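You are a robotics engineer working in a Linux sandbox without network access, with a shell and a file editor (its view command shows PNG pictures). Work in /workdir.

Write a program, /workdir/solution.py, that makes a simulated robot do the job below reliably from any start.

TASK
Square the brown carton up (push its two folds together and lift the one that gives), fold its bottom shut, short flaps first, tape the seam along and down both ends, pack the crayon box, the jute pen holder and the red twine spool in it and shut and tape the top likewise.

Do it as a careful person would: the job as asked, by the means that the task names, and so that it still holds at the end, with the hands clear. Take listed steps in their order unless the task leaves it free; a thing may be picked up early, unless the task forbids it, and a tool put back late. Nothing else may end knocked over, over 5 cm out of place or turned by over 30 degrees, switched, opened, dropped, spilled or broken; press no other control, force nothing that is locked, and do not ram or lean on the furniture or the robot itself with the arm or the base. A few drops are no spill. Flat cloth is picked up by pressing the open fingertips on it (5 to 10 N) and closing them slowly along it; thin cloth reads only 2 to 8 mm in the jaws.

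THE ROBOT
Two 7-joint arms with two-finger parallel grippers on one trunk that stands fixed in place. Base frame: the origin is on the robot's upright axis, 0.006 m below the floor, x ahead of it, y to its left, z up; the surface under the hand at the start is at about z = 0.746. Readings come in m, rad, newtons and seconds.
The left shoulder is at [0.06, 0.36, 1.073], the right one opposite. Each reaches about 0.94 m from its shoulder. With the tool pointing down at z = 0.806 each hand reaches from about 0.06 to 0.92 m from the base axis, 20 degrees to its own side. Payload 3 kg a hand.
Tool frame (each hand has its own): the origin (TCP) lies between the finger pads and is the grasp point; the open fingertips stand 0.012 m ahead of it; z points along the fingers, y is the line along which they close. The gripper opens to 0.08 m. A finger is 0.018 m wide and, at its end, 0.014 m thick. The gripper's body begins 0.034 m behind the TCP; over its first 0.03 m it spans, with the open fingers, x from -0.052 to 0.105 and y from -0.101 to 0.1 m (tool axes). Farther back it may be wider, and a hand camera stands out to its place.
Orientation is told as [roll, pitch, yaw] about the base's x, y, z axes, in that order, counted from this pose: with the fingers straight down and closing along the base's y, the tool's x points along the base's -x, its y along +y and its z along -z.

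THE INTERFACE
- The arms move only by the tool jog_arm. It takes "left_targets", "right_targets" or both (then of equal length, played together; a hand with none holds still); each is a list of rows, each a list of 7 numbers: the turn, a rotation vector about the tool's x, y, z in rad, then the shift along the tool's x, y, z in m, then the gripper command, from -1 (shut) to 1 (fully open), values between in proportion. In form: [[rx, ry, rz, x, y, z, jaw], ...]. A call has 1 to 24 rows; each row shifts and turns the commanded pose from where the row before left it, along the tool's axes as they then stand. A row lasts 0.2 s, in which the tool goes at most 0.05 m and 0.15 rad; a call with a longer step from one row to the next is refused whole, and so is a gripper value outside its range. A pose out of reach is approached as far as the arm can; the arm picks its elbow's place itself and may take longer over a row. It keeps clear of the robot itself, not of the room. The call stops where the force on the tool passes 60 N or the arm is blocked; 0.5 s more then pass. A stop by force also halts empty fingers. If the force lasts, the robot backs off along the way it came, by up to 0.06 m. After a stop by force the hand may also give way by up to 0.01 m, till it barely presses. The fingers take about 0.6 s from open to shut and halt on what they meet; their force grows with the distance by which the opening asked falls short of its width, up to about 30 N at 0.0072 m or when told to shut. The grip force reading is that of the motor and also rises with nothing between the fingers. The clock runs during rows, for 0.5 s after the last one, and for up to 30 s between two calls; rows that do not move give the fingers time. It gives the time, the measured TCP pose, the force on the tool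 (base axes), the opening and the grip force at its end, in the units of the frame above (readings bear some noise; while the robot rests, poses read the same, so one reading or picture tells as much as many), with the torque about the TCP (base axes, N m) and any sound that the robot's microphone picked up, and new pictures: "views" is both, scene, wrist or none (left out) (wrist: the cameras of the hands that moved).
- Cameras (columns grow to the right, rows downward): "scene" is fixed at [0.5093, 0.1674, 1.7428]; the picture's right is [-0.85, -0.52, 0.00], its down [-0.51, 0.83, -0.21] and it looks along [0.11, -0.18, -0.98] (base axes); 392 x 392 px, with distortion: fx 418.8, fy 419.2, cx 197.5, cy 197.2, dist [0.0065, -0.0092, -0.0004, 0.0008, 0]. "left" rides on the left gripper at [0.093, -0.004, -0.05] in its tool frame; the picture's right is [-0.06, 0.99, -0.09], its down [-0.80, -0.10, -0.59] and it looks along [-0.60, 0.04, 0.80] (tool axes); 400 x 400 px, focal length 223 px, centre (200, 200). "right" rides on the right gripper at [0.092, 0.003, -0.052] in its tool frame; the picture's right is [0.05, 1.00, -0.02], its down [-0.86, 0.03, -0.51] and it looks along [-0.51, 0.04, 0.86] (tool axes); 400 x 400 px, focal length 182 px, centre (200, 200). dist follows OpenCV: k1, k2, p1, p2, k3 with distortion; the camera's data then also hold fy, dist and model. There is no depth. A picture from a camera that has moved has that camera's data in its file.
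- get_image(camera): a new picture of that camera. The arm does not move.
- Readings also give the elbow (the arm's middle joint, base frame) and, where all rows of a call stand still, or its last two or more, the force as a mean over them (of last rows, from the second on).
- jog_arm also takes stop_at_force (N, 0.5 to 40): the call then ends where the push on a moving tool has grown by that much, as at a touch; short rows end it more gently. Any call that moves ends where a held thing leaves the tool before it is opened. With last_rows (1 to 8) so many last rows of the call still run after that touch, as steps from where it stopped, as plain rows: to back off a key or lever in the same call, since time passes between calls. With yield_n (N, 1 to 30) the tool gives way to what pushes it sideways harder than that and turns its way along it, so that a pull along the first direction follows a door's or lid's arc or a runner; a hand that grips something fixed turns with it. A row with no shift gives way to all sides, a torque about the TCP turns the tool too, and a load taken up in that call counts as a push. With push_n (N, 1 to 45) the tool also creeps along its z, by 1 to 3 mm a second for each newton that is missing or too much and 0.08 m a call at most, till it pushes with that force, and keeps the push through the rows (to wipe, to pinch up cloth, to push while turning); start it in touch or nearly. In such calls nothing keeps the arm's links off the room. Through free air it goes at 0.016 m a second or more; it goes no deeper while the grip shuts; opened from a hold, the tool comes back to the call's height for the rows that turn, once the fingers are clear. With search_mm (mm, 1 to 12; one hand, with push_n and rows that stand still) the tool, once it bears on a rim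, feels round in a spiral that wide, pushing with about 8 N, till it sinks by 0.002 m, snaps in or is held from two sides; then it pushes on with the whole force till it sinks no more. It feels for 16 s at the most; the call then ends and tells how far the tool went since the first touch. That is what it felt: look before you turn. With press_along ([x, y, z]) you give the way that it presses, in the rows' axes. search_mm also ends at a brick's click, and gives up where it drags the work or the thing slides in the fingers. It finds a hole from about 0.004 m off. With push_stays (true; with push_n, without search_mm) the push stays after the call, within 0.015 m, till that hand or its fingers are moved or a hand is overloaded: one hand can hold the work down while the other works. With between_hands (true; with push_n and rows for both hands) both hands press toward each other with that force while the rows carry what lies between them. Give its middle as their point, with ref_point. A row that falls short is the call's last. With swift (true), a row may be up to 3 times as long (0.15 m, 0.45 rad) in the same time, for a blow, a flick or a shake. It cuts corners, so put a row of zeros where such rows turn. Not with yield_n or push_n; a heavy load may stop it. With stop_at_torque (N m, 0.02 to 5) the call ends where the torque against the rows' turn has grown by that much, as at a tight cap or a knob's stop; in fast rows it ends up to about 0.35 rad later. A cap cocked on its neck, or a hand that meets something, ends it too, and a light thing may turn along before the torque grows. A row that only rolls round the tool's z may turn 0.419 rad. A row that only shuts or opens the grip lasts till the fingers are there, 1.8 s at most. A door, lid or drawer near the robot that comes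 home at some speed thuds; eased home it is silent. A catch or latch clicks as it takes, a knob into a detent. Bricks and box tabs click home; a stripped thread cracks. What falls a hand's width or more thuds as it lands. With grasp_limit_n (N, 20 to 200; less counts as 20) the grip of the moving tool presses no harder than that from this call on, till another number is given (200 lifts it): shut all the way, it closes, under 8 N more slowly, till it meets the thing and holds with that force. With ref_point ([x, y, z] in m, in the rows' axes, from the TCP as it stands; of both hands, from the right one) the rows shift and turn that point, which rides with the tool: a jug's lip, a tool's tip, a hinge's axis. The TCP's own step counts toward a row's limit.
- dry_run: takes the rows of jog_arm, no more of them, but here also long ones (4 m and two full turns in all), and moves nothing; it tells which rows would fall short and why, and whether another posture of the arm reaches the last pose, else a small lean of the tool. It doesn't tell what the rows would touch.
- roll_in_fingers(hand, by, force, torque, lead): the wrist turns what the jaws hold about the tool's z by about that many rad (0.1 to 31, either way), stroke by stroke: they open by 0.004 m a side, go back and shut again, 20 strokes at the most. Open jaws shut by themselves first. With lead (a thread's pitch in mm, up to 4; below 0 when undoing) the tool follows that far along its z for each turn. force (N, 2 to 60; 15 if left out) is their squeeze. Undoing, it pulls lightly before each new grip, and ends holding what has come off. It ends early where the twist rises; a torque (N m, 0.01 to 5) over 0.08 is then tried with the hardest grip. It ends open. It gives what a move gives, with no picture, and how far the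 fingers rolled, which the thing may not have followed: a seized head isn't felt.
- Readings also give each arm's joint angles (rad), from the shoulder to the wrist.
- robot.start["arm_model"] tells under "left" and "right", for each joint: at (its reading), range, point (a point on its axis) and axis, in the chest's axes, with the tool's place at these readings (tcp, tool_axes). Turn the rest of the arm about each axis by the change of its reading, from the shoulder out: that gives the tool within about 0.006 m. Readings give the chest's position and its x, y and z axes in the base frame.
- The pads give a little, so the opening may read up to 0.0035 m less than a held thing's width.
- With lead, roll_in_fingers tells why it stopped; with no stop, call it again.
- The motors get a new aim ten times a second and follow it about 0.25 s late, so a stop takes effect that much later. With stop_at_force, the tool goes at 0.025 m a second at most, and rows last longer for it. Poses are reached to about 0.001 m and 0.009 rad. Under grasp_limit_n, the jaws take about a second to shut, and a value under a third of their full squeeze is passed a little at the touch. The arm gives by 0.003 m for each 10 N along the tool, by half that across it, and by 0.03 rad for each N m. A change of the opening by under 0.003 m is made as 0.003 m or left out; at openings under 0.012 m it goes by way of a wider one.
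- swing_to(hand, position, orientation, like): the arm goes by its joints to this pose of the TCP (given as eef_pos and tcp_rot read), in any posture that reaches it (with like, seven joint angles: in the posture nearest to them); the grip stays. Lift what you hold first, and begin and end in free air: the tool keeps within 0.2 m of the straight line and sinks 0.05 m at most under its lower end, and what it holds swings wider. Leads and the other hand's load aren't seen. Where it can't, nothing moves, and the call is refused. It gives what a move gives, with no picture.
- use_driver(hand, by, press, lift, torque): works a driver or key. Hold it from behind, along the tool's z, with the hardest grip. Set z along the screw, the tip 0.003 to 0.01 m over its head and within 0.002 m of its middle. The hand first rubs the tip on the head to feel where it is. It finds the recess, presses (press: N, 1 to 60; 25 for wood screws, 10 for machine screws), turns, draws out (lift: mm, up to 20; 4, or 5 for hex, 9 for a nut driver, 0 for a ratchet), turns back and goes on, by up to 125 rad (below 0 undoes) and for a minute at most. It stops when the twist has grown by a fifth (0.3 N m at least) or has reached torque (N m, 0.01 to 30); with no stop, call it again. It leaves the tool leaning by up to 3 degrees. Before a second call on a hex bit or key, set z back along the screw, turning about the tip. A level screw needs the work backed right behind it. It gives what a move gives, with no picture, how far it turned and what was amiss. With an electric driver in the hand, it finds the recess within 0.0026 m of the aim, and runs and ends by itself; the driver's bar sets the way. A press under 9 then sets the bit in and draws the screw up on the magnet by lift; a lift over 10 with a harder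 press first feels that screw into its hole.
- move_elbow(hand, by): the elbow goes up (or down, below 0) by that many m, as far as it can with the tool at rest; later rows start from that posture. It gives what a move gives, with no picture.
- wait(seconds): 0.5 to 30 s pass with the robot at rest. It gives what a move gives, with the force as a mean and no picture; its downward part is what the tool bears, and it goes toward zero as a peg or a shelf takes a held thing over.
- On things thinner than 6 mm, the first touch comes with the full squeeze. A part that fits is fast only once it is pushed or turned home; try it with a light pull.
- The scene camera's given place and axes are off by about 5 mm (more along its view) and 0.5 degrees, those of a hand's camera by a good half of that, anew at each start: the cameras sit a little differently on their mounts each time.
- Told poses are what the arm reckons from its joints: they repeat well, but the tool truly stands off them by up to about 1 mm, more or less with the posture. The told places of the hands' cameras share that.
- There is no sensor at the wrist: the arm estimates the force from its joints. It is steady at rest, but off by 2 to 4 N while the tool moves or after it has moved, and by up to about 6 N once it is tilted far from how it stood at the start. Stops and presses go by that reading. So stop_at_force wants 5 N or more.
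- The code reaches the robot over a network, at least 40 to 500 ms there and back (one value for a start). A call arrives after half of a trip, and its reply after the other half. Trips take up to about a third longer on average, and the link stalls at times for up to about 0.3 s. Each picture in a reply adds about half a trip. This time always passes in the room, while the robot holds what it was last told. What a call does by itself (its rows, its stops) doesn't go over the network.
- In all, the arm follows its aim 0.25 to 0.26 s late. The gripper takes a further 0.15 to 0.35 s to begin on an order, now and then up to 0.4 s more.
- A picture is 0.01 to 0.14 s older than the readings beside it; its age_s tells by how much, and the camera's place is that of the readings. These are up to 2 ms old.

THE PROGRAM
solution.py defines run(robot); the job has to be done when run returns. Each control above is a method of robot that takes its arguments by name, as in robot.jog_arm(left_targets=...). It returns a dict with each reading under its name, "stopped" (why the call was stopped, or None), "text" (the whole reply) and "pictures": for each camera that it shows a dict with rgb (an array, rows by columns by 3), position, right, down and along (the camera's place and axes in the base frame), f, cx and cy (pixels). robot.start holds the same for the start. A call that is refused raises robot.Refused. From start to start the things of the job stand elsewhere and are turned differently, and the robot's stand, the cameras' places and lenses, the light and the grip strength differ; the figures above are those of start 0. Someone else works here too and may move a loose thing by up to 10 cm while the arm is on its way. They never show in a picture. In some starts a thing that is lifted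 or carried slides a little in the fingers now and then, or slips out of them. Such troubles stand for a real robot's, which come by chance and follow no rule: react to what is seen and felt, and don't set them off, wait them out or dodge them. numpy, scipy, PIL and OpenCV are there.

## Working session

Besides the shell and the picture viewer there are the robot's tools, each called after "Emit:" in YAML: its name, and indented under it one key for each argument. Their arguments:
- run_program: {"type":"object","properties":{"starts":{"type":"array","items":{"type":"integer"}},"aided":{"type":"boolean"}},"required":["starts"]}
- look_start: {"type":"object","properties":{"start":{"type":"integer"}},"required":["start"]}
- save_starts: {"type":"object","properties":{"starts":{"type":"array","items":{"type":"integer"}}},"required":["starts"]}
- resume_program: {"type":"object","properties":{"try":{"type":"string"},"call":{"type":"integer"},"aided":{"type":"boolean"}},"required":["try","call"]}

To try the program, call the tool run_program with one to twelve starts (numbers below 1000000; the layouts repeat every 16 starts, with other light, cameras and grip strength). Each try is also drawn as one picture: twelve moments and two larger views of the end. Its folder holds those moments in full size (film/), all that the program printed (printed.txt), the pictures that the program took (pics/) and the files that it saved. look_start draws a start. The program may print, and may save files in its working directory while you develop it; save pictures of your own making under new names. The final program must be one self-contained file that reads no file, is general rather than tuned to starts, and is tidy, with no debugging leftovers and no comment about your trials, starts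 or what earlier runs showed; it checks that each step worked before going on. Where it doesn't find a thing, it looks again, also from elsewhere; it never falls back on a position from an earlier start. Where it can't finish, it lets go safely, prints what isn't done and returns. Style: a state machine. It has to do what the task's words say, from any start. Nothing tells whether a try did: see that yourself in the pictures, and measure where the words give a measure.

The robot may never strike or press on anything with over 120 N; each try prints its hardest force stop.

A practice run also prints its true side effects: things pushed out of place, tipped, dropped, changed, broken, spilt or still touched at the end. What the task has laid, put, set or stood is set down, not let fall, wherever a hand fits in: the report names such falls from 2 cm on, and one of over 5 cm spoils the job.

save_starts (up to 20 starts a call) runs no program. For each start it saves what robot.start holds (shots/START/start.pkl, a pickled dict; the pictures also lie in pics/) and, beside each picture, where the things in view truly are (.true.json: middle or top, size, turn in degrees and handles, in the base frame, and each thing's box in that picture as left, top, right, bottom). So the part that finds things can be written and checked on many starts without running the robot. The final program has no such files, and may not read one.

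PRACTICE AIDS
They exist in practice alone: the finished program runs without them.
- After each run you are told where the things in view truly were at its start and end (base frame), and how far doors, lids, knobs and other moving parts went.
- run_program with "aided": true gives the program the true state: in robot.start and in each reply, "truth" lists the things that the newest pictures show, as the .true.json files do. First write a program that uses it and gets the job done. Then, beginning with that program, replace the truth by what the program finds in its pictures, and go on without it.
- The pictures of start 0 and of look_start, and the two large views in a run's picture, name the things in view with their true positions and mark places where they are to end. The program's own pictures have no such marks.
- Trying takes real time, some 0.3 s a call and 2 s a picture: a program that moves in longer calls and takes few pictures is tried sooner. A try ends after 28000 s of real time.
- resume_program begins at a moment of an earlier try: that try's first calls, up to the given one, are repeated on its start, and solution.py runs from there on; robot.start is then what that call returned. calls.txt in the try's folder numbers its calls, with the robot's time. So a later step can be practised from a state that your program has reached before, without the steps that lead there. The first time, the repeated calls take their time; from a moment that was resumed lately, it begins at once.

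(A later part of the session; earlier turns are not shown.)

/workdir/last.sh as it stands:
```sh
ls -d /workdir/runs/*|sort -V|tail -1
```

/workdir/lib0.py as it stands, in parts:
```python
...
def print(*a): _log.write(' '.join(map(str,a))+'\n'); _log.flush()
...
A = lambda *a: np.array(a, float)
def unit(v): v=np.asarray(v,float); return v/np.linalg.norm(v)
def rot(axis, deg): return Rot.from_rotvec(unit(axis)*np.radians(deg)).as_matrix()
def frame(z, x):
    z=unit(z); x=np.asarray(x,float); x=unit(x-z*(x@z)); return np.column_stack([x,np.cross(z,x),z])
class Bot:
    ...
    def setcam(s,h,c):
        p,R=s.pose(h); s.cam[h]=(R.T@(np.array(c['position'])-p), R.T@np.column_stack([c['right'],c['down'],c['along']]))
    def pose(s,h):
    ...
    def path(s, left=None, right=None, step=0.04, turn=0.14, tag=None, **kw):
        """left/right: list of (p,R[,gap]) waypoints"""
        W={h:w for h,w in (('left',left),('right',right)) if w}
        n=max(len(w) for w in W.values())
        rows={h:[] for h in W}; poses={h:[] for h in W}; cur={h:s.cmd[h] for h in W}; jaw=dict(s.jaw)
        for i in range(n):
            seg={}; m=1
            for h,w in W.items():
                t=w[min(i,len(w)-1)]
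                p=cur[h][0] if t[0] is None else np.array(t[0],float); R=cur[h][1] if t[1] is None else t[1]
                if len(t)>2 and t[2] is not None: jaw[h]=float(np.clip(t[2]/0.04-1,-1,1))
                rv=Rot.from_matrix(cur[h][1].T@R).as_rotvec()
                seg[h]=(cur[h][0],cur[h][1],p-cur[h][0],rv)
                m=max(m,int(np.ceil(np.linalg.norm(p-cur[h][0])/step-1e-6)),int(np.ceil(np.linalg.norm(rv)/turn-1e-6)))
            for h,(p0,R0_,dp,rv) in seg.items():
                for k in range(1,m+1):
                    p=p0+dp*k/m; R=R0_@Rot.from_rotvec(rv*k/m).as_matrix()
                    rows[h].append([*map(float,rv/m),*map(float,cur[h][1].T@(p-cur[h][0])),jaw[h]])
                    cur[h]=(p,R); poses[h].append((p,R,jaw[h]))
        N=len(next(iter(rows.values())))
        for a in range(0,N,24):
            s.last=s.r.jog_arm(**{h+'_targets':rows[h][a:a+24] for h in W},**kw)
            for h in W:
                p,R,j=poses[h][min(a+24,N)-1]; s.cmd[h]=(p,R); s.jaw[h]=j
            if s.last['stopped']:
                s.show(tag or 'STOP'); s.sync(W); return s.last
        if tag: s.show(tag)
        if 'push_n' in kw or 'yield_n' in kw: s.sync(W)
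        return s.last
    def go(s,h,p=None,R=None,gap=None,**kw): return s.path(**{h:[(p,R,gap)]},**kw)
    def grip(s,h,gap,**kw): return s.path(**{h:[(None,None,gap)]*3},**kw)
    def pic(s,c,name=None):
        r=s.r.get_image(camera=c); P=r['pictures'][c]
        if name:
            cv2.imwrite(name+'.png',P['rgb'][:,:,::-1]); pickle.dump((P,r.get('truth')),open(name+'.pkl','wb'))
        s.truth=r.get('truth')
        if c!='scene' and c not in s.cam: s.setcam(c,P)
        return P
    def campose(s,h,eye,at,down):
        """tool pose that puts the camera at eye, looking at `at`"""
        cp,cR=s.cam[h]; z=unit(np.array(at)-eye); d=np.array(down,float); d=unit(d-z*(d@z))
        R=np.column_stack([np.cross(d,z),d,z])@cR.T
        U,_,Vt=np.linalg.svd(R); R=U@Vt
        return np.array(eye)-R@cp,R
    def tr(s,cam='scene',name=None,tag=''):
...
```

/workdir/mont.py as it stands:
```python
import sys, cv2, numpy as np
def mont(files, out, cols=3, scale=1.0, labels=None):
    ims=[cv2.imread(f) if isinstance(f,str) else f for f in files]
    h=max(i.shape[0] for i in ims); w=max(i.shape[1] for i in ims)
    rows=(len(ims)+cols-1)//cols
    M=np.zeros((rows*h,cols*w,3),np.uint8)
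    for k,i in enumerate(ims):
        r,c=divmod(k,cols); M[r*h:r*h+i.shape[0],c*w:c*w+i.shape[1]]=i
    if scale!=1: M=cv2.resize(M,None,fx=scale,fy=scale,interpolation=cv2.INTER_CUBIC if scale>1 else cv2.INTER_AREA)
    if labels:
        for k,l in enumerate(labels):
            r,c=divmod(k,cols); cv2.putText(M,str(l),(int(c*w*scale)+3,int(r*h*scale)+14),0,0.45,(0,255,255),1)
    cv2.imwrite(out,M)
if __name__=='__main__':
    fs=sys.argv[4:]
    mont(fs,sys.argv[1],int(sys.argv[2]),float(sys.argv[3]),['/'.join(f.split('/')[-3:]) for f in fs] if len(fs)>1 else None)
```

Emit:
run_program:
  starts: [1]
  aided: true

```text
start 1: the program ran to its end; ended at 22 s after 16 calls; force stops 0; side effects: carton is still touched; carton right is still touched; carton back is still touched; carton left is still touched; picture: runs/006_start1/film.png
truly, at the start (base frame, m): brown carton middle [0.614, 0.016, 0.749], turned -86.0 degrees; crayon box middle [0.757, 0.284, 0.76], turned -97.0 degrees; brown carton inside top [0.567, 0.013, 0.825], turned -86.0 degrees; jute pen holder middle [0.503, 0.285, 0.783], turned 88.0 degrees; red twine spool middle [0.667, 0.366, 0.768], turned -141.0 degrees; brown carton back bottom flap middle [0.534, -0.14, 0.758], turned to 0.0 degrees (shut 90.0, open 0.0); brown carton front bottom flap middle [0.523, 0.01, 0.749], turned to 0.0 degrees (shut 90.0, open 0.0); brown carton left bottom flap middle [0.524, 0.045, 0.755], turned to 0.0 degrees (shut 90.0, open 0.0); brown carton right bottom flap middle [0.54, -0.174, 0.751], turned to -0.0 degrees (shut 90.0, open 0.0); brown carton back wall middle [0.625, -0.133, 0.758], turned to 178.0 degrees (shut 90.0, open 0.0); brown carton left wall middle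 [0.611, 0.051, 0.755], turned to 2.0 degrees (shut 90.0, open 0.0); brown carton right wall middle [0.627, -0.168, 0.751], turned to 2.0 degrees (shut 90.0, open 0.0); brown carton back top flap middle [0.716, -0.127, 0.758], turned to 0.0 degrees (shut 90.0, open 0.0); brown carton front top flap middle [0.705, 0.023, 0.749], turned to 0.0 degrees (shut 90.0, open 0.0); brown carton left top flap middle [0.699, 0.058, 0.755], turned to 0.0 degrees (shut 90.0, open 0.0); brown carton right top flap middle [0.714, -0.162, 0.751], turned to -0.0 degrees (shut 90.0, open 0.0)
truly, at the end (base frame, m): brown carton middle [0.615, 0.015, 0.749], turned -86.0 degrees; crayon box middle [0.757, 0.284, 0.76], turned -97.0 degrees; brown carton inside top [0.568, 0.012, 0.825], turned -86.0 degrees; jute pen holder middle [0.503, 0.285, 0.783], turned 88.0 degrees; red twine spool middle [0.667, 0.366, 0.768], turned -141.0 degrees; brown carton left wall middle [0.612, 0.05, 0.758], turned to 4.4 degrees (shut 90.0, open 0.0); brown carton right wall middle [0.628, -0.169, 0.754], turned to 4.4 degrees (shut 90.0, open 0.0); red tape gun middle [0.602, -0.341, 0.776], turned -38.0 degrees; brown carton left top flap middle [0.7, 0.057, 0.758], turned to 0.0 degrees (shut 90.0, open 0.0); brown carton back wall middle [0.625, -0.134, 0.764], turned to 175.6 degrees (shut 90.0, open 0.0); brown carton right bottom flap middle [0.541, -0.175, 0.754], turned to -0.0 degrees (shut 90.0, open 0.0); brown carton right top flap middle [0.715, -0.163, 0.754], turned to -0.0 degrees (shut 90.0, open 0.0); brown carton left bottom flap middle [0.525, 0.044, 0.758], turned to 0.0 degrees (shut 90.0, open 0.0); brown carton front top flap middle [0.706, 0.022, 0.749], turned to 0.0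 degrees (shut 90.0, open 0.0); brown carton back bottom flap middle [0.534, -0.14, 0.764], turned to 0.0 degrees (shut 90.0, open 0.0); brown carton back top flap middle [0.717, -0.128, 0.764], turned to 0.0 degrees (shut 90.0, open 0.0)
truly, parts that move: brown carton back bottom flap turns from 90 (shut) to 0 (open) degrees: 0 at the start, 0 to 0 on the way, 0 at the end; brown carton front bottom flap turns from 90 (shut) to 0 (open) degrees: 0 at the start, 0 to 0 on the way, 0 at the end; brown carton left bottom flap turns from 90 (shut) to 0 (open) degrees: 0 at the start, 0 to 0 on the way, 0 at the end; brown carton right bottom flap turns from 90 (shut) to 0 (open) degrees: -0 at the start, -0 to -0 on the way, -0 at the end; brown carton back wall turns from 90 (shut) to 0 (open) degrees: 178 at the start, 175.6 to 178 on the way, 175.6 at the end; brown carton left wall turns from 90 (shut) to 0 (open) degrees: 2 at the start, 2 to 4.4 on the way, 4.4 at the end; brown carton right wall turns from 90 (shut) to 0 (open) degrees: 2 at the start, 2 to 4.4 on the way, 4.4 at the end; brown carton back top flap turns from 90 (shut) to 0 (open) degrees: 0 at the start, 0 to 0 on the way, 0 at the end
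```

```bash
cd /workdir; R=$(./last.sh); cat $R/log.txt | sed 's/[BFLR][BT]=[-0-9.]* //g; s/gap=0.0//g'
```

```text
[above] t=3  | l [0.6043 0.1545 0.9586] e=[-0.  -0.2 -0.4] r=0.4 F=[1.7, 0.5, 0.0]  | r [ 0.634  -0.2672  0.9595] e=[0.2 0.1 0.5] r=0.2 F=[-1.1, -0.8, 0.6]  
CONFIG 0 0.001 0 0.001 0.0
[low] t=5  | l [0.6047 0.1425 0.7593] e=[-0.4 -0.2 -0.7] r=0.3 F=[1.5, -0.3, -0.2]  | r [ 0.6338 -0.2603  0.7611] e=[0.5 0.  1.1] r=0.2 F=[-1.3, -0.1, 1.1]  
[d0.003] t=6  | l [0.6058 0.1339 0.7593] e=[-0.1  2.2 -0.7] r=0.5 F=[0.8, 6.0, 1.1]  | r [ 0.6331 -0.2524  0.7605] e=[ 0.5 -3.   0.5] r=0.4 F=[0.9, -8.0, -0.2]  
TRUTH  BW=178.0 LW=2.0 RW=2.0 brown carton:[0.614, 0.015, 0.749] yaw -86.0 tilt 0
[d0.008] t=8  | l [0.6065 0.1336 0.7592] e=[ 0.2  6.9 -0.8] r=0.5 F=[0.2, 15.5, 3.6]  | r [ 0.6336 -0.2525  0.7606] e=[ 1.4 -8.1  0.6] r=0.5 F=[-0.2, -16.4, 1.1]  
TRUTH  BW=178.0 LW=2.0 RW=2.0 brown carton:[0.614, 0.015, 0.749] yaw -86.0 tilt 0
[d0.013] t=9  | l [0.6076 0.1338 0.7592] e=[ 1.  12.1 -0.8] r=0.8 F=[-1.3, 24.2, 5.5]  | r [ 0.6337 -0.2525  0.7606] e=[  1.8 -13.1   0.6] r=0.8 F=[0.1, -26.1, 0.3]  
TRUTH  BW=178.0 LW=2.0 RW=2.0 brown carton:[0.614, 0.015, 0.749] yaw -86.0 tilt 0
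[d0.018] t=10  | l [0.6078 0.1338 0.7592] e=[ 0.8 17.  -0.8] r=1.2 F=[-1.5, 34.4, 7.4]  | r [ 0.634  -0.2524  0.7607] e=[  2.5 -18.    0.7] r=1.1 F=[2.0, -36.2, 0.0]  
TRUTH  BW=178.0 LW=2.0 RW=2.0 brown carton:[0.614, 0.015, 0.749] yaw -86.0 tilt 0
[d0.023] t=11  | l [0.6093 0.1338 0.7594] e=[ 2.  22.  -0.6] r=1.6 F=[-2.9, 44.6, 9.2]  | r [ 0.634  -0.2523  0.7607] e=[  2.8 -22.9   0.7] r=1.4 F=[0.5, -46.4, 1.5]  
TRUTH  BW=178.0 LW=2.0 RW=2.0 brown carton:[0.614, 0.015, 0.749] yaw -86.0 tilt 0
[d0.026] t=12  | l [0.6097 0.1338 0.7594] e=[ 2.2 25.  -0.6] r=1.9 F=[-3.3, 50.5, 9.8]  | r [ 0.6341 -0.2523  0.7607] e=[  3.1 -25.9   0.7] r=1.6 F=[1.5, -51.0, 1.3]  
TRUTH  BW=178.0 LW=2.0 RW=2.0 brown carton:[0.614, 0.015, 0.749] yaw -86.0 tilt 0
CONFIG 0 0.001 0 0.001 0.004
[low] t=15  | l [0.6044 0.1421 0.7606] e=[-0.7 -0.6  0.6] r=0.3 F=[0.9, 0.8, 0.4]  | r [ 0.6334 -0.2609  0.7612] e=[ 0.1 -0.6  1.2] r=0.1 F=[-0.1, 0.6, -0.6]  
[d0.003] t=16  | l [0.6061 0.1339 0.7599] e=[ 0.2  2.2 -0.1] r=0.1 F=[-0.2, 8.2, 2.1]  | r [ 0.6333 -0.2526  0.7608] e=[ 0.7 -3.2  0.8] r=0.3 F=[2.2, -8.6, 0.4]  
TRUTH  BW=178.0 LW=2.0 RW=2.0 brown carton:[0.614, 0.015, 0.749] yaw -86.0 tilt 0
[d0.008] t=17  | l [0.6063 0.1337 0.7599] e=[ 0.   7.  -0.1] r=0.5 F=[-0.6, 16.2, 3.5]  | r [ 0.6336 -0.2529  0.7613] e=[ 1.4 -8.5 -0. ] r=0.7 F=[0.3, -17.4, -0.6]  
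TRUTH  BW=178.0 LW=2.0 RW=2.0 brown carton:[0.615, 0.015, 0.749] yaw -86.0 tilt 0
[d0.013] t=18  | l [0.6075 0.1337 0.7593] e=[ 0.9 12.  -0.7] r=0.8 F=[-0.8, 24.9, 4.9]  | r [ 0.6337 -0.2525  0.7624] e=[  1.8 -13.1  -0.3] r=0.9 F=[-0.5, -25.7, -1.5]  
TRUTH  BW=177.4 LW=2.6 RW=2.6 brown carton:[0.615, 0.015, 0.749] yaw -86.0 tilt 0
[d0.018] t=20  | l [0.6081 0.1335 0.7594] e=[ 1.1 16.7 -0.6] r=1.2 F=[-1.5, 34.2, 6.7]  | r [ 0.6341 -0.2523  0.764 ] e=[  2.6 -17.9   0. ] r=1.2 F=[1.4, -33.9, -1.0]  
TRUTH  BW=176.8 LW=3.2 RW=3.2 brown carton:[0.615, 0.015, 0.749] yaw -86.0 tilt 0
[d0.023] t=21  | l [0.6099 0.1336 0.7595] e=[ 2.6 21.8 -0.5] r=1.6 F=[-1.9, 44.4, 8.1]  | r [ 0.6338 -0.2524  0.7652] e=[  2.6 -23.   -0.1] r=1.5 F=[1.5, -44.4, -0.2]  
TRUTH  BW=176.3 LW=3.7 RW=3.7 brown carton:[0.615, 0.015, 0.749] yaw -86.0 tilt 0
[d0.026] t=22  | l [0.6102 0.1336 0.7595] e=[ 2.7 24.8 -0.5] r=1.8 F=[-3.1, 50.0, 8.9]  | r [ 0.6339 -0.2523  0.7671] e=[  2.9 -25.9   0.4] r=1.7 F=[1.7, -50.1, -0.4]  
TRUTH  BW=175.6 LW=4.4 RW=4.4 brown carton:[0.615, 0.015, 0.749] yaw -86.0 tilt 0
```

```bash
cd /workdir && cat > e1.py <<'E'
def run(robot):
    b=Bot(robot)
    zt=0.747; C=A(0.614,0.016,zt); a=np.radians(-86); u=A(np.cos(a),np.sin(a),0); v=np.cross(Z,u)
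    P=lambda U,V,H: C+u*U+v*V+Z*H
    def tilt2(side,deg): # camera outward
        t=np.radians(deg); return frame(-Z*np.cos(t)-side*u*np.sin(t), side*u*np.cos(t)-Z*np.sin(t))
    edge=A(-0.009,0,0.012)
    def W(side,deg,U,H):
        R=tilt2(side,deg); return (P(U,0,H)-R@edge,R,0)
    def arc(ang,d):
        t=np.radians(ang); U=0.11+0.15*np.cos(t)+0.0035*np.sin(t); H=0.001+0.15*(np.sin(t)-0.035)
        e=unit([U+0.11,H]); return W(1,0,U-e[0]*d,H-e[1]*d*0.6)
    b.path(left=[W(-1,0,-0.13,0.2),W(-1,0,-0.118,0.02),W(-1,0,-0.118,0.001)],right=[W(1,0,0.275,0.2),W(1,0,0.268,0.02),W(1,0,0.268,0.001)],tag='above')
    for ang,d in ((2,0.018),(5,0.018),(10,0.012),(15,0.008),(20,0.006),(30,0.005),(40,0.004)):
        b.path(left=[W(-1,0,-0.11+d,0.001)],right=[arc(ang,d)],step=0.004,tag=f'a{ang}');b.tr(None)
    for k in range(3):
        b.go('right',b.cmd['right'][0]+u*0.006,step=0.003,tag='rel');b.tr(None)
    b.go('right',b.cmd['right'][0]+u*0.03,step=0.003,tag='rel');b.tr(None)
    for k in range(2):
        b.last=robot.wait(seconds=5); b.tr(None)
E
cat lib0.py e1.py > solution.py
```

```text
(no output)
```

Emit:
run_program:
  starts: [1]
  aided: true

```text
start 1: the program ran to its end; ended at 34 s after 14 calls; force stops 0; side effects: the hand isn't clear of carton; picture: runs/007_start1/film.png
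truly, at the start (base frame, m): brown carton middle [0.614, 0.016, 0.749], turned -86.0 degrees; crayon box middle [0.757, 0.284, 0.76], turned -97.0 degrees; brown carton inside top [0.567, 0.013, 0.825], turned -86.0 degrees; jute pen holder middle [0.503, 0.285, 0.783], turned 88.0 degrees; red twine spool middle [0.667, 0.366, 0.768], turned -141.0 degrees; brown carton back bottom flap middle [0.534, -0.14, 0.758], turned to 0.0 degrees (shut 90.0, open 0.0); brown carton front bottom flap middle [0.523, 0.01, 0.749], turned to 0.0 degrees (shut 90.0, open 0.0); brown carton left bottom flap middle [0.524, 0.045, 0.755], turned to 0.0 degrees (shut 90.0, open 0.0); brown carton right bottom flap middle [0.54, -0.174, 0.751], turned to -0.0 degrees (shut 90.0, open 0.0); brown carton back wall middle [0.625, -0.133, 0.758], turned to 178.0 degrees (shut 90.0, open 0.0); brown carton left wall middle [0.611, 0.051, 0.755], turned to 2.0 degrees (shut 90.0, open 0.0); brown carton right wall middle [0.627, -0.168, 0.751], turned to 2.0 degrees (shut 90.0, open 0.0); brown carton back top flap middle [0.716, -0.127, 0.758], turned to 0.0 degrees (shut 90.0, open 0.0); brown carton front top flap middle [0.705, 0.023, 0.749], turned to 0.0 degrees (shut 90.0, open 0.0); brown carton left top flap middle [0.699, 0.058, 0.755], turned to 0.0 degrees (shut 90.0, open 0.0); brown carton right top flap middle [0.714, -0.162, 0.751], turned to -0.0 degrees (shut 90.0, open 0.0)
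truly, at the end (base frame, m): brown carton middle [0.614, 0.01, 0.749], turned -86.0 degrees; crayon box middle [0.757, 0.284, 0.76], turned -97.0 degrees; brown carton inside top [0.567, 0.007, 0.825], turned -86.0 degrees; jute pen holder middle [0.503, 0.285, 0.783], turned 88.0 degrees; red twine spool middle [0.667, 0.366, 0.768], turned -141.0 degrees; brown carton left wall middle [0.612, 0.046, 0.766], turned to 10.4 degrees (shut 90.0, open 0.0); red tape gun middle [0.602, -0.341, 0.776], turned -38.0 degrees; brown carton left top flap middle [0.699, 0.052, 0.766], turned to 0.0 degrees (shut 90.0, open 0.0); brown carton left bottom flap middle [0.524, 0.04, 0.766], turned to 0.0 degrees (shut 90.0, open 0.0); brown carton right wall middle [0.627, -0.174, 0.762], turned to 10.4 degrees (shut 90.0, open 0.0); brown carton back wall middle [0.624, -0.137, 0.78], turned to 169.6 degrees (shut 90.0, open 0.0); brown carton front top flap middle [0.705, 0.016, 0.749], turned to 0.0 degrees (shut 90.0, open 0.0); brown carton front bottom flap middle [0.523, 0.004, 0.749], turned to 0.0 degrees (shut 90.0, open 0.0); brown carton right top flap middle [0.714, -0.168, 0.762], turned to -0.1 degrees (shut 90.0, open 0.0); brown carton right bottom flap middle [0.54, -0.18, 0.762], turned to -0.1 degrees (shut 90.0, open 0.0); brown carton back top flap middle [0.715, -0.131, 0.78], turned to 0.0 degrees (shut 90.0, open 0.0)
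truly, parts that move: brown carton back bottom flap turns from 90 (shut) to 0 (open) degrees: 0 at the start, 0 to 0 on the way, 0 at the end; brown carton front bottom flap turns from 90 (shut) to 0 (open) degrees: 0 at the start, 0 to 0 on the way, 0 at the end; brown carton left bottom flap turns from 90 (shut) to 0 (open) degrees: 0 at the start, 0 to 0 on the way, 0 at the end; brown carton right bottom flap turns from 90 (shut) to 0 (open) degrees: -0 at the start, -0.1 to -0 on the way, -0.1 at the end; brown carton back wall turns from 90 (shut) to 0 (open) degrees: 178 at the start, 138.8 to 178 on the way, 169.6 at the end; brown carton left wall turns from 90 (shut) to 0 (open) degrees: 2 at the start, 2 to 41.3 on the way, 10.4 at the end; brown carton right wall turns from 90 (shut) to 0 (open) degrees: 2 at the start, 2 to 41.2 on the way, 10.4 at the end; brown carton back top flap turns from 90 (shut) to 0 (open) degrees: 0 at the start, 0 to 0 on the way, 0 at the end
```

```bash
cd /workdir; R=$(./last.sh); cat $R/log.txt | sed 's/[BFLR][BT]=[-0-9.]* //g; s/gap=0.0//g'
```

```text
[above] t=4  | l [0.6048 0.1422 0.7596] e=[-0.3 -0.5 -0.4] r=0.3 F=[1.3, -0.9, 0.6]  | r [ 0.6332 -0.2604  0.7604] e=[-0.1 -0.1  0.4] r=0.2 F=[0.5, 0.6, 1.0]  
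[a2] t=6  | l [0.6086 0.1338 0.7592] e=[ 1.6 17.  -0.8] r=1.2 F=[-1.9, 34.0, 7.4]  | r [ 0.6339 -0.2525  0.7608] e=[  2.4 -18.1   0.8] r=1.2 F=[3.4, -35.4, 2.4]  
TRUTH  BW=178.0 LW=2.0 RW=2.0 brown carton:[0.615, 0.015, 0.749] yaw -86.0 tilt 0
[a5] t=8  | l [0.6086 0.1338 0.7592] e=[ 1.6 17.  -0.8] r=1.2 F=[-1.8, 34.1, 7.6]  | r [ 0.6338 -0.2521  0.7672] e=[  2.3 -18.   -0.4] r=1.2 F=[2.5, -34.6, -1.5]  
TRUTH  BW=175.5 LW=4.5 RW=4.5 brown carton:[0.615, 0.015, 0.749] yaw -86.0 tilt 0
[a10] t=9  | l [0.607  0.1341 0.7592] e=[ 0.5 11.4 -0.8] r=0.7 F=[-1.9, 21.0, 4.7]  | r [ 0.6331 -0.2504  0.7816] e=[  1.3 -11.7   1.2] r=0.8 F=[1.4, -22.3, -0.5]  
TRUTH  BW=169.6 LW=10.4 RW=10.4 brown carton:[0.615, 0.015, 0.749] yaw -86.0 tilt 0
[a15] t=10  | l [0.6071 0.134  0.7592] e=[ 0.8  7.3 -0.8] r=0.4 F=[-1.5, 15.4, 3.7]  | r [ 0.6332 -0.2485  0.7941] e=[ 1.3 -8.3  1. ] r=0.5 F=[1.4, -14.2, -0.8]  
TRUTH  BW=164.5 LW=15.5 RW=15.5 brown carton:[0.614, 0.015, 0.749] yaw -86.0 tilt 0
[a20] t=12  | l [0.6062 0.1335 0.7592] e=[ 0.1  4.8 -0.8] r=0.3 F=[-0.2, 10.0, 3.0]  | r [ 0.6336 -0.2452  0.8064] e=[ 1.8 -6.6  0.8] r=0.5 F=[-0.8, -12.5, -1.2]  
TRUTH  BW=159.5 LW=20.5 RW=20.5 brown carton:[0.614, 0.014, 0.749] yaw -86.0 tilt 0
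[a30] t=14  | l [0.6061 0.1333 0.7592] e=[ 0.1  3.6 -0.8] r=0.3 F=[-0.4, 9.1, 2.1]  | r [ 0.6328 -0.2346  0.8309] e=[ 1.7 -5.4  1.7] r=0.4 F=[-0.1, -10.3, 0.3]  
TRUTH  BW=149.2 LW=30.8 RW=30.8 brown carton:[0.615, 0.014, 0.749] yaw -86.0 tilt 0
[a40] t=16  | l [0.6059 0.1334 0.7592] e=[-0.1  2.7 -0.8] r=0.1 F=[-2.4, 7.2, 2.9]  | r [ 0.6317 -0.2199  0.853 ] e=[ 1.5 -4.2  2.5] r=0.2 F=[0.8, -7.5, 1.4]  
TRUTH  BW=138.8 LW=41.3 RW=41.2 brown carton:[0.614, 0.013, 0.749] yaw -86.0 tilt 0
[rel] t=17  | l [0.6061 0.1316 0.7593] e=[ 0.1  0.9 -0.7] r=0.1 F=[-0.3, 3.4, 1.5]  | r [ 0.6312 -0.2238  0.8517] e=[ 0.6 -2.1  1.2] r=0.2 F=[-0.9, -1.9, 0.1]  
TRUTH  BW=140.5 LW=39.6 RW=39.5 brown carton:[0.614, 0.011, 0.749] yaw -86.0 tilt 0
[rel] t=18  | l [0.6061 0.1312 0.7594] e=[ 0.1  0.5 -0.6] r=0.2 F=[-0.1, 3.0, 1.3]  | r [ 0.6311 -0.2293  0.8513] e=[ 0.1 -1.6  0.8] r=0.1 F=[-1.6, -1.8, -1.2]  
TRUTH  BW=145.5 LW=34.5 RW=34.5 brown carton:[0.614, 0.011, 0.753] yaw -86.0 tilt 2
[rel] t=20  | l [0.6061 0.1303 0.7593] e=[ 0.1 -0.4 -0.7] r=0.2 F=[0.0, 1.7, 0.9]  | r [ 0.6319 -0.2351  0.8512] e=[ 0.4 -1.4  0.7] r=0.2 F=[-0.9, 0.3, 0.2]  
TRUTH  BW=152.0 LW=28.0 RW=28.0 brown carton:[0.614, 0.011, 0.757] yaw -86.0 tilt 4
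[rel] t=22  | l [0.606  0.13   0.7593] e=[ 0.  -0.7 -0.7] r=0.2 F=[0.0, -0.3, 0.7]  | r [ 0.6339 -0.2647  0.8517] e=[ 0.3 -1.1  1.2] r=0.1 F=[-0.5, 1.7, -0.8]  
TRUTH  BW=169.6 LW=10.4 RW=10.4 brown carton:[0.614, 0.01, 0.749] yaw -86.0 tilt 0
TRUTH  BW=169.6 LW=10.4 RW=10.4 brown carton:[0.614, 0.01, 0.749] yaw -86.0 tilt 0
TRUTH  BW=169.6 LW=10.4 RW=10.4 brown carton:[0.614, 0.01, 0.749] yaw -86.0 tilt 0
```

```bash
cd /workdir && cat > geo.py <<'E'
import numpy as np, cv2, pickle
def project(P,X):
    X=np.asarray(X,float); d=X-P['position']; z=d@P['along']; x=d@P['right']/z; y=d@P['down']/z
    if P.get('dist') is not None:
        k1,k2,p1,p2,k3=P['dist']; r=x*x+y*y; s=1+k1*r+k2*r*r+k3*r**3
        x,y=x*s+2*p1*x*y+p2*(r+2*x*x), y*s+p1*(r+2*y*y)+2*p2*x*y
    return np.stack([P['cx']+P['f']*x-0.5,P['cy']+P.get('fy',P['f'])*y-0.5],-1)
def ortho(P,O,ex,ey,xr,yr,res):
    xs=np.arange(xr[0],xr[1],res); ys=np.arange(yr[1],yr[0],-res)
    X=O+xs[None,:,None]*ex+ys[:,None,None]*ey
    uv=project(P,X).astype(np.float32)
    return cv2.remap(P['rgb'],uv[...,0],uv[...,1],cv2.INTER_CUBIC)[:,:,::-1].copy()
def grid(im,xr,yr,res,step=0.02):
    o=im.copy()
    for x in np.arange(np.ceil(xr[0]/step)*step,xr[1],step):
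        c=int(round((x-xr[0])/res)); cv2.line(o,(c,0),(c,im.shape[0]),(255,0,0),1); cv2.putText(im,f'{x*1000:.0f}',(c+1,10),0,0.35,(255,0,0),1)
    for y in np.arange(np.ceil(yr[0]/step)*step,yr[1],step):
        r=int(round((yr[1]-y)/res)); cv2.line(o,(0,r),(im.shape[1],r),(255,0,0),1); cv2.putText(im,f'{y*1000:.0f}',(1,r-1),0,0.35,(255,0,0),1)
    return cv2.addWeighted(im,0.7,o,0.3,0)
E
python3 - <<'E'
from geo import *; from mont import mont
a=np.radians(-57); ex=np.array([np.cos(a),np.sin(a),0]); ey=np.cross([0,0,1],ex)
ims=[]
for n,z,xr,yr,res in (('g0',0.799,(-0.07,0.27),(-0.07,0.14),0.00045),('g2',0.790,(-0.07,0.27),(-0.07,0.14),0.00045),('g1',0.799,(0.09,0.26),(-0.06,0.045),0.000225),('g1',0.749,(0.09,0.26),(-0.06,0.045),0.000225)):
    P,_=pickle.load(open(f'runs/002_start0/{n}.pkl','rb'))
    ims.append(grid(ortho(P,np.array([0.517,-0.324,z]),ex,ey,xr,yr,res),xr,yr,res,0.02 if res>0.0003 else 0.01))
mont(ims,'v/a.png',2)
E
```

```text
(no output)
```

View /workdir/v/a.png

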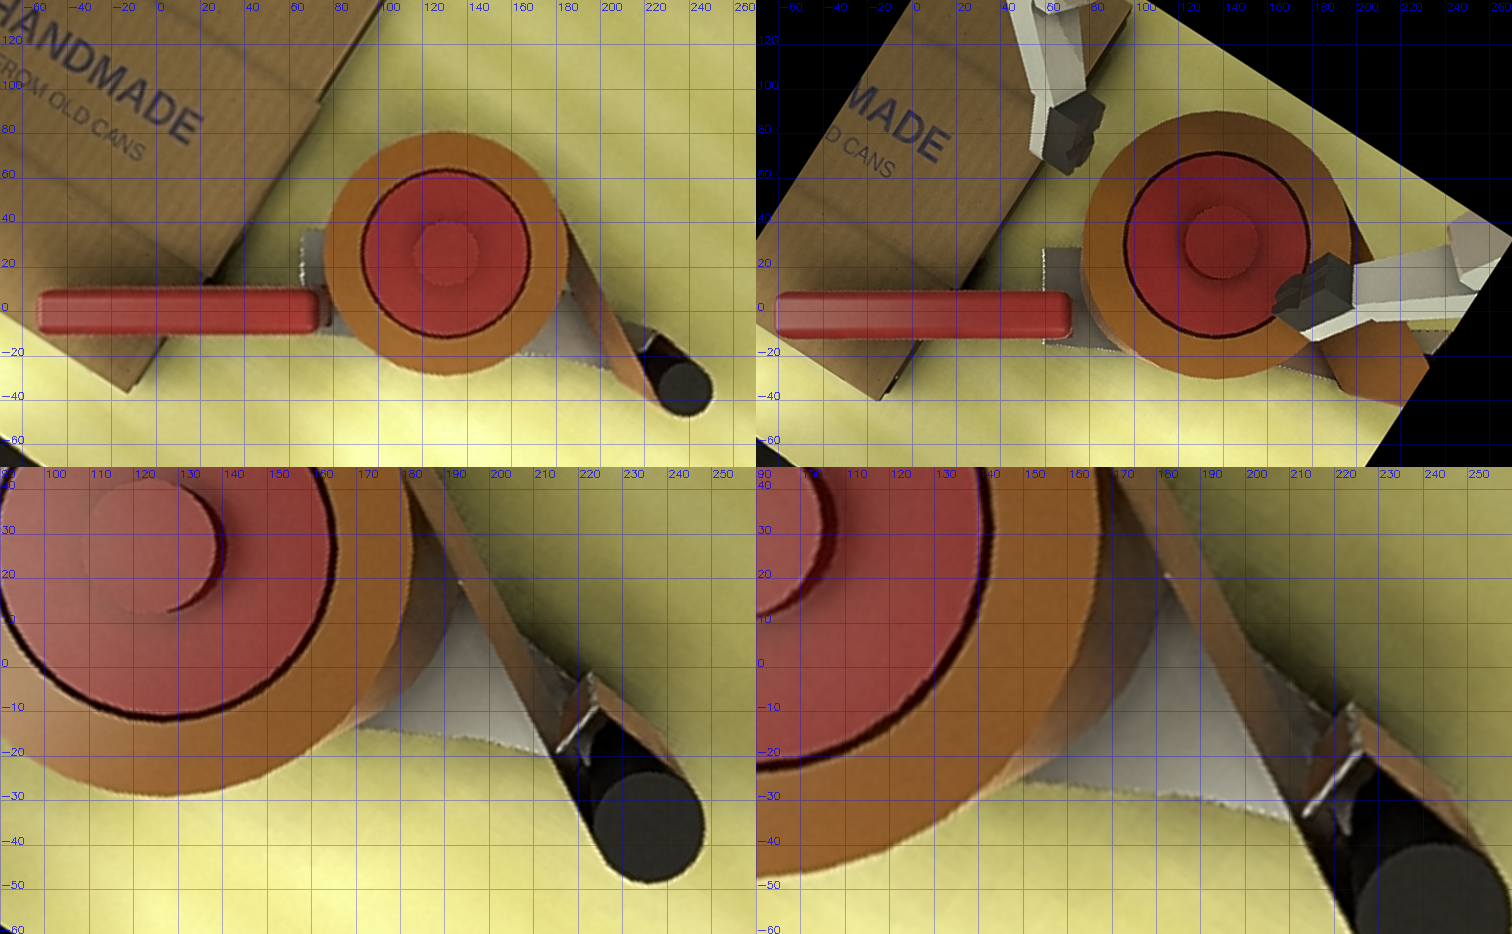

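```bash
cd /workdir
cat > e1.py <<'E'
def run(robot):
    b=Bot(robot); b.names=('red tape gun',); b.verbose=1
    zt=0.747
    a=np.radians(-38); gx=A(np.cos(a),np.sin(a),0); gy=np.cross(Z,gx)
    H=A(0.602,-0.341,0.776)-0.0925*gx-0.0175*gy
    G=H+gx*0.052; R=frame(-Z,-gx)
    b.path(right=[(G+Z*0.15,R,0.06),(G,R)],tag='at')
    b.grip('right',0,tag='grip')
    b.go('right',G+Z*0.05,step=0.01,tag='lift'); b.tr('right','r0')
    b.go('right',G+Z*0.27,tag='lift')
    RT=frame(A(0,1,0),Z)
    b.go('right',A(0.55,-0.36,1.05),RT,tag='turn'); b.tr('right','r1')
    p,R=b.campose('left',A(0.53,-0.12,0.90),A(0.53,-0.36,0.79),Z)
    b.go('left',p,R,tag='cam'); b.tr('left','l0'); b.tr('scene','s0')
E
cat lib0.py e1.py > solution.py
```

```text
(no output)
```

Emit:
run_program:
  starts: [1]
  aided: true

```text
start 1: the program ran to its end; ended at 18 s after 10 calls; force stops 0; side effects: tape gun is still touched; picture: runs/008_start1/film.png
truly, at the start (base frame, m): brown carton middle [0.614, 0.016, 0.749], turned -86.0 degrees; crayon box middle [0.757, 0.284, 0.76], turned -97.0 degrees; brown carton inside top [0.567, 0.013, 0.825], turned -86.0 degrees; jute pen holder middle [0.503, 0.285, 0.783], turned 88.0 degrees; red twine spool middle [0.667, 0.366, 0.768], turned -141.0 degrees; brown carton back bottom flap middle [0.534, -0.14, 0.758], turned to 0.0 degrees (shut 90.0, open 0.0); brown carton front bottom flap middle [0.523, 0.01, 0.749], turned to 0.0 degrees (shut 90.0, open 0.0); brown carton left bottom flap middle [0.524, 0.045, 0.755], turned to 0.0 degrees (shut 90.0, open 0.0); brown carton right bottom flap middle [0.54, -0.174, 0.751], turned to -0.0 degrees (shut 90.0, open 0.0); brown carton back wall middle [0.625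, -0.133, 0.758], turned to 178.0 degrees (shut 90.0, open 0.0); brown carton left wall middle [0.611, 0.051, 0.755], turned to 2.0 degrees (shut 90.0, open 0.0); brown carton right wall middle [0.627, -0.168, 0.751], turned to 2.0 degrees (shut 90.0, open 0.0); brown carton back top flap middle [0.716, -0.127, 0.758], turned to 0.0 degrees (shut 90.0, open 0.0); brown carton front top flap middle [0.705, 0.023, 0.749], turned to 0.0 degrees (shut 90.0, open 0.0); brown carton left top flap middle [0.699, 0.058, 0.755], turned to 0.0 degrees (shut 90.0, open 0.0); brown carton right top flap middle [0.714, -0.162, 0.751], turned to -0.0 degrees (shut 90.0, open 0.0)
truly, at the end (base frame, m): crayon box middle [0.757, 0.284, 0.76], turned -97.0 degrees; red tape gun middle [0.568, -0.361, 1.009], turned -66.0 degrees; brown carton back bottom flap middle [0.534, -0.14, 0.758], turned to 0.0 degrees (shut 90.0, open 0.0); brown carton back wall middle [0.625, -0.133, 0.758], turned to 178.0 degrees (shut 90.0, open 0.0); brown carton back top flap middle [0.716, -0.127, 0.758], turned to 0.0 degrees (shut 90.0, open 0.0); brown carton left bottom flap middle [0.524, 0.045, 0.755], turned to 0.0 degrees (shut 90.0, open 0.0); brown carton front top flap middle [0.705, 0.023, 0.749], turned to 0.0 degrees (shut 90.0, open 0.0); brown carton left top flap middle [0.699, 0.058, 0.755], turned to 0.0 degrees (shut 90.0, open 0.0); carton leaflet middle [0.928, -0.021, 0.88], turned -90.0 degrees
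truly, parts that move: brown carton back bottom flap turns from 90 (shut) to 0 (open) degrees: 0 at the start, 0 to 0 on the way, 0 at the end; brown carton front bottom flap turns from 90 (shut) to 0 (open) degrees: 0 at the start, 0 to 0 on the way, 0 at the end; brown carton left bottom flap turns from 90 (shut) to 0 (open) degrees: 0 at the start, 0 to 0 on the way, 0 at the end; brown carton right bottom flap turns from 90 (shut) to 0 (open) degrees: -0 at the start, -0 to -0 on the way, -0 at the end; brown carton back wall turns from 90 (shut) to 0 (open) degrees: 178 at the start, 178 to 178 on the way, 178 at the end; brown carton left wall turns from 90 (shut) to 0 (open) degrees: 2 at the start, 2 to 2 on the way, 2 at the end; brown carton right wall turns from 90 (shut) to 0 (open) degrees: 2 at the start, 2 to 2 on the way, 2 at the end; brown carton back top flap turns from 90 (shut) to 0 (open) degrees: 0 at the start, 0 to 0 on the way, 0 at the end
```

```bash
cd /workdir; R=$(./last.sh); cat $R/log.txt | sed 's/| l[^|]*|/|/'; tail -1 $R/calls.txt; python3 mont.py v/a.png 4 1 $R/r?.png $R/l0.png $R/s0.png
```

```text
[at] t=3  | r [ 0.5595 -0.3303  0.7771] e=[ 0.2 -0.4  1.1] r=0.1 F=[-0.7, -1.8, 1.3] gap=0.0598 T=[0.28, -0.12, 0.01] q=[ 0.2   0.46 -0.12  2.36  0.16  0.33  0.61] 
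[grip] t=5  | r [ 0.5592 -0.3304  0.776 ] e=[-0.1 -0.5  0. ] r=0.1 F=[-1.3, -0.2, 1.0] gap=0.022 T=[0.29, 0.02, 0.01] q=[ 0.2   0.46 -0.11  2.37  0.16  0.33  0.6 ] 
[lift] t=7  | r [ 0.559  -0.3299  0.8259] e=[-0.3 -0.  -0.1] r=0.3 F=[1.4, -0.2, -6.6] gap=0.022 T=[0.33, 0.45, -0.09] q=[ 0.23  0.32 -0.15  2.39  0.12  0.44  0.63] 
TRUTH r0 BB=0.0 FB=0.0 LB=0.0 RB=-0.0 BT=0.0 FT=0.0 RT=-0.0 BW=178.0 LW=2.0 RW=2.0 red tape gun:[0.602, -0.342, 0.826] yaw -38.0 tilt 0
[lift] t=9  | r [ 0.5593 -0.3301  1.0464] e=[-0.  -0.2  0.4] r=0.3 F=[-1.1, 0.7, -3.4] gap=0.022 T=[0.14, 0.13, -0.11] q=[ 0.25 -0.11 -0.18  2.26 -0.02  0.99  0.74] 
[turn] t=12  | r [ 0.5506 -0.3605  1.0505] e=[ 0.6 -0.5  0.5] r=0.2 F=[0.1, -0.6, -7.5] gap=0.022 T=[0.47, 0.09, -0.06] q=[-0.09  0.3  -0.38  2.13  1.28  1.95  0.64] 
TRUTH r1 BB=0.0 RB=-0.0 BT=0.0 RT=-0.0 BW=178.0 LW=2.0 RW=2.0 red tape gun:[0.568, -0.361, 1.009] yaw -47.0 tilt 90
[cam] t=17  | r [ 0.5505 -0.3606  1.0506] e=[ 0.5 -0.6  0.6] r=0.2 F=[-0.3, -0.1, -7.6] gap=0.022 T=[0.53, -0.04, -0.1] q=[-0.09  0.3  -0.38  2.13  1.28  1.95  0.64] 
TRUTH l0 BB=0.0 FB=0.0 LB=0.0 RB=-0.0 BT=0.0 FT=0.0 LT=0.0 RT=-0.0 BW=178.0 LW=2.0 RW=2.0 red tape gun:[0.568, -0.361, 1.009] yaw -66.0 tilt 90
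TRUTH s0 BB=0.0 LB=0.0 BT=0.0 FT=0.0 LT=0.0 BW=178.0 LW=2.0 red tape gun:[0.568, -0.361, 1.009] yaw -66.0 tilt 90
10 17.3 s get_image
```

View /workdir/v/a.png

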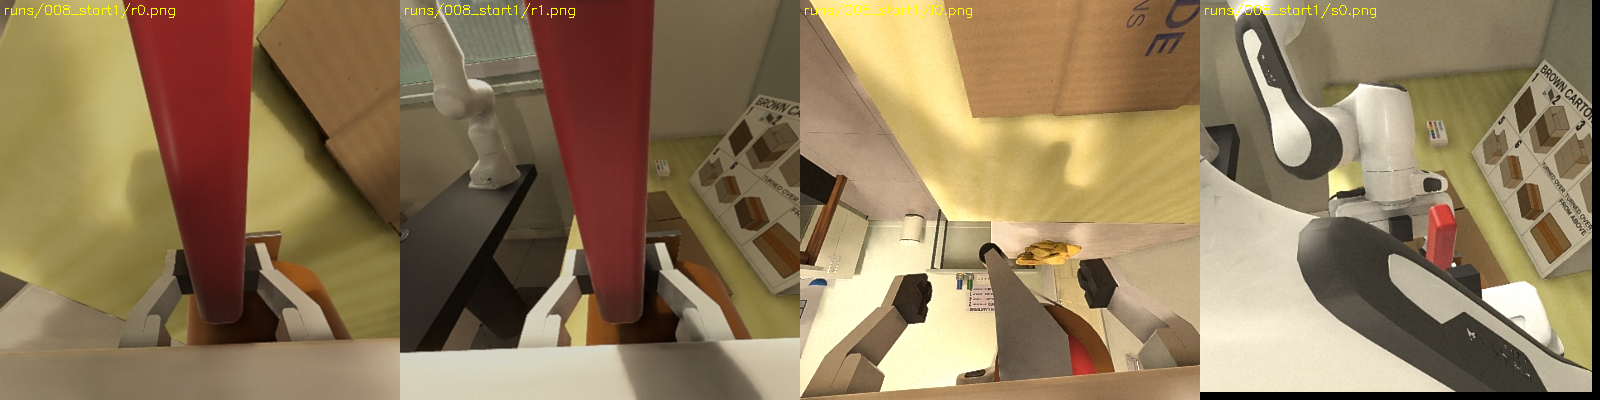

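```bash
cd /workdir && sed -i "s/if tag: s.show(tag)/if tag: s.show(tag,getattr(s,'hs',None) or list(W))/" lib0.py && cat > e1.py <<'E'
def run(robot):
    b=Bot(robot); b.names=('red tape gun',); b.verbose=0
    zt=0.747
    b.pic('left')
    p,R=b.campose('left',A(0.60,-0.19,0.88),A(0.56,-0.36,0.77),Z)
    b.go('left',p,R,tag='cam')
    RT=frame(A(0,1,0),Z); roller=A(-0.184,-0.036,0)
    def W(x,h,lean): # lean>0: handle forward (-x)
        R=rot((0,1,0),-lean)@RT; return (A(x,-0.36,zt+0.012+h)-R@roller,R)
    b.path(right=[W(0.61,0.1,15),W(0.61,0.01,15)],tag='above')
    k=0
    for x,h,l in ((0.61,0.0,15),(0.61,-0.003,15),(0.61,-0.006,15),(0.59,-0.006,15),(0.56,-0.006,15),(0.53,-0.006,15),(0.52,0.02,15),(0.50,0.03,15),(0.5,0.03,-10),(0.49,0.03,-40),(0.48,0.03,-70),(0.46,0.04,-70)):
        b.path(right=[W(x,h,l)],step=0.006,turn=0.05,tag=f'{x} {h} {l}'); print('   T',b.last['right_wrist_torque'])
        if x<0.6: b.pic('left',f'p{k}'); k+=1
E
cat lib0.py e1.py > solution.py
```

```text
(no output)
```

Emit:
resume_program:
  try: "008_start1"
  call: 10
  aided: true

```text
start 1: the program ran to its end; ended at 48 s after 24 calls; force stops 0; side effects: tape gun is still touched; picture: runs/009_start1/film.png
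truly, at the start (base frame, m): brown carton middle [0.614, 0.016, 0.749], turned -86.0 degrees; crayon box middle [0.757, 0.284, 0.76], turned -97.0 degrees; brown carton inside top [0.567, 0.013, 0.825], turned -86.0 degrees; jute pen holder middle [0.503, 0.285, 0.783], turned 88.0 degrees; red twine spool middle [0.667, 0.366, 0.768], turned -141.0 degrees; brown carton back bottom flap middle [0.534, -0.14, 0.758], turned to 0.0 degrees (shut 90.0, open 0.0); brown carton front bottom flap middle [0.523, 0.01, 0.749], turned to 0.0 degrees (shut 90.0, open 0.0); brown carton left bottom flap middle [0.524, 0.045, 0.755], turned to 0.0 degrees (shut 90.0, open 0.0); brown carton right bottom flap middle [0.54, -0.174, 0.751], turned to -0.0 degrees (shut 90.0, open 0.0); brown carton back wall middle [0.625, -0.133, 0.758], turned to 178.0 degrees (shut 90.0, open 0.0); brown carton left wall middle [0.611, 0.051, 0.755], turned to 2.0 degrees (shut 90.0, open 0.0); brown carton right wall middle [0.627, -0.168, 0.751], turned to 2.0 degrees (shut 90.0, open 0.0); brown carton back top flap middle [0.716, -0.127, 0.758], turned to 0.0 degrees (shut 90.0, open 0.0); brown carton front top flap middle [0.705, 0.023, 0.749], turned to 0.0 degrees (shut 90.0, open 0.0); brown carton left top flap middle [0.699, 0.058, 0.755], turned to 0.0 degrees (shut 90.0, open 0.0); brown carton right top flap middle [0.714, -0.162, 0.751], turned to -0.0 degrees (shut 90.0, open 0.0)
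truly, at the end (base frame, m): brown carton inside top [0.567, 0.013, 0.825], turned -86.0 degrees; jute pen holder middle [0.503, 0.285, 0.783], turned 88.0 degrees; red twine spool middle [0.667, 0.366, 0.768], turned -141.0 degrees; red tape gun middle [0.617, -0.359, 0.819], turned -179.0 degrees; brown carton right wall middle [0.627, -0.168, 0.751], turned to 2.0 degrees (shut 90.0, open 0.0); brown carton back bottom flap middle [0.534, -0.14, 0.758], turned to 0.0 degrees (shut 90.0, open 0.0); brown carton back wall middle [0.625, -0.133, 0.758], turned to 178.0 degrees (shut 90.0, open 0.0); brown carton right top flap middle [0.714, -0.162, 0.751], turned to -0.0 degrees (shut 90.0, open 0.0); brown carton back top flap middle [0.716, -0.127, 0.758], turned to 0.0 degrees (shut 90.0, open 0.0); brown carton front bottom flap middle [0.523, 0.01, 0.749], turned to 0.0 degrees (shut 90.0, open 0.0); brown carton left bottom flap middle [0.524, 0.045, 0.755], turned to 0.0 degrees (shut 90.0, open 0.0); brown carton left wall middle [0.611, 0.051, 0.755], turned to 2.0 degrees (shut 90.0, open 0.0); carton leaflet middle [0.928, -0.021, 0.88], turned -90.0 degrees
truly, parts that move: brown carton back bottom flap turns from 90 (shut) to 0 (open) degrees: 0 at the start, 0 to 0 on the way, 0 at the end; brown carton front bottom flap turns from 90 (shut) to 0 (open) degrees: 0 at the start, 0 to 0 on the way, 0 at the end; brown carton left bottom flap turns from 90 (shut) to 0 (open) degrees: 0 at the start, 0 to 0 on the way, 0 at the end; brown carton right bottom flap turns from 90 (shut) to 0 (open) degrees: -0 at the start, -0 to -0 on the way, -0 at the end; brown carton back wall turns from 90 (shut) to 0 (open) degrees: 178 at the start, 178 to 178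 on the way, 178 at the end; brown carton left wall turns from 90 (shut) to 0 (open) degrees: 2 at the start, 2 to 2 on the way, 2 at the end; brown carton right wall turns from 90 (shut) to 0 (open) degrees: 2 at the start, 2 to 2 on the way, 2 at the end; brown carton back top flap turns from 90 (shut) to 0 (open) degrees: 0 at the start, 0 to 0 on the way, 0 at the end
```

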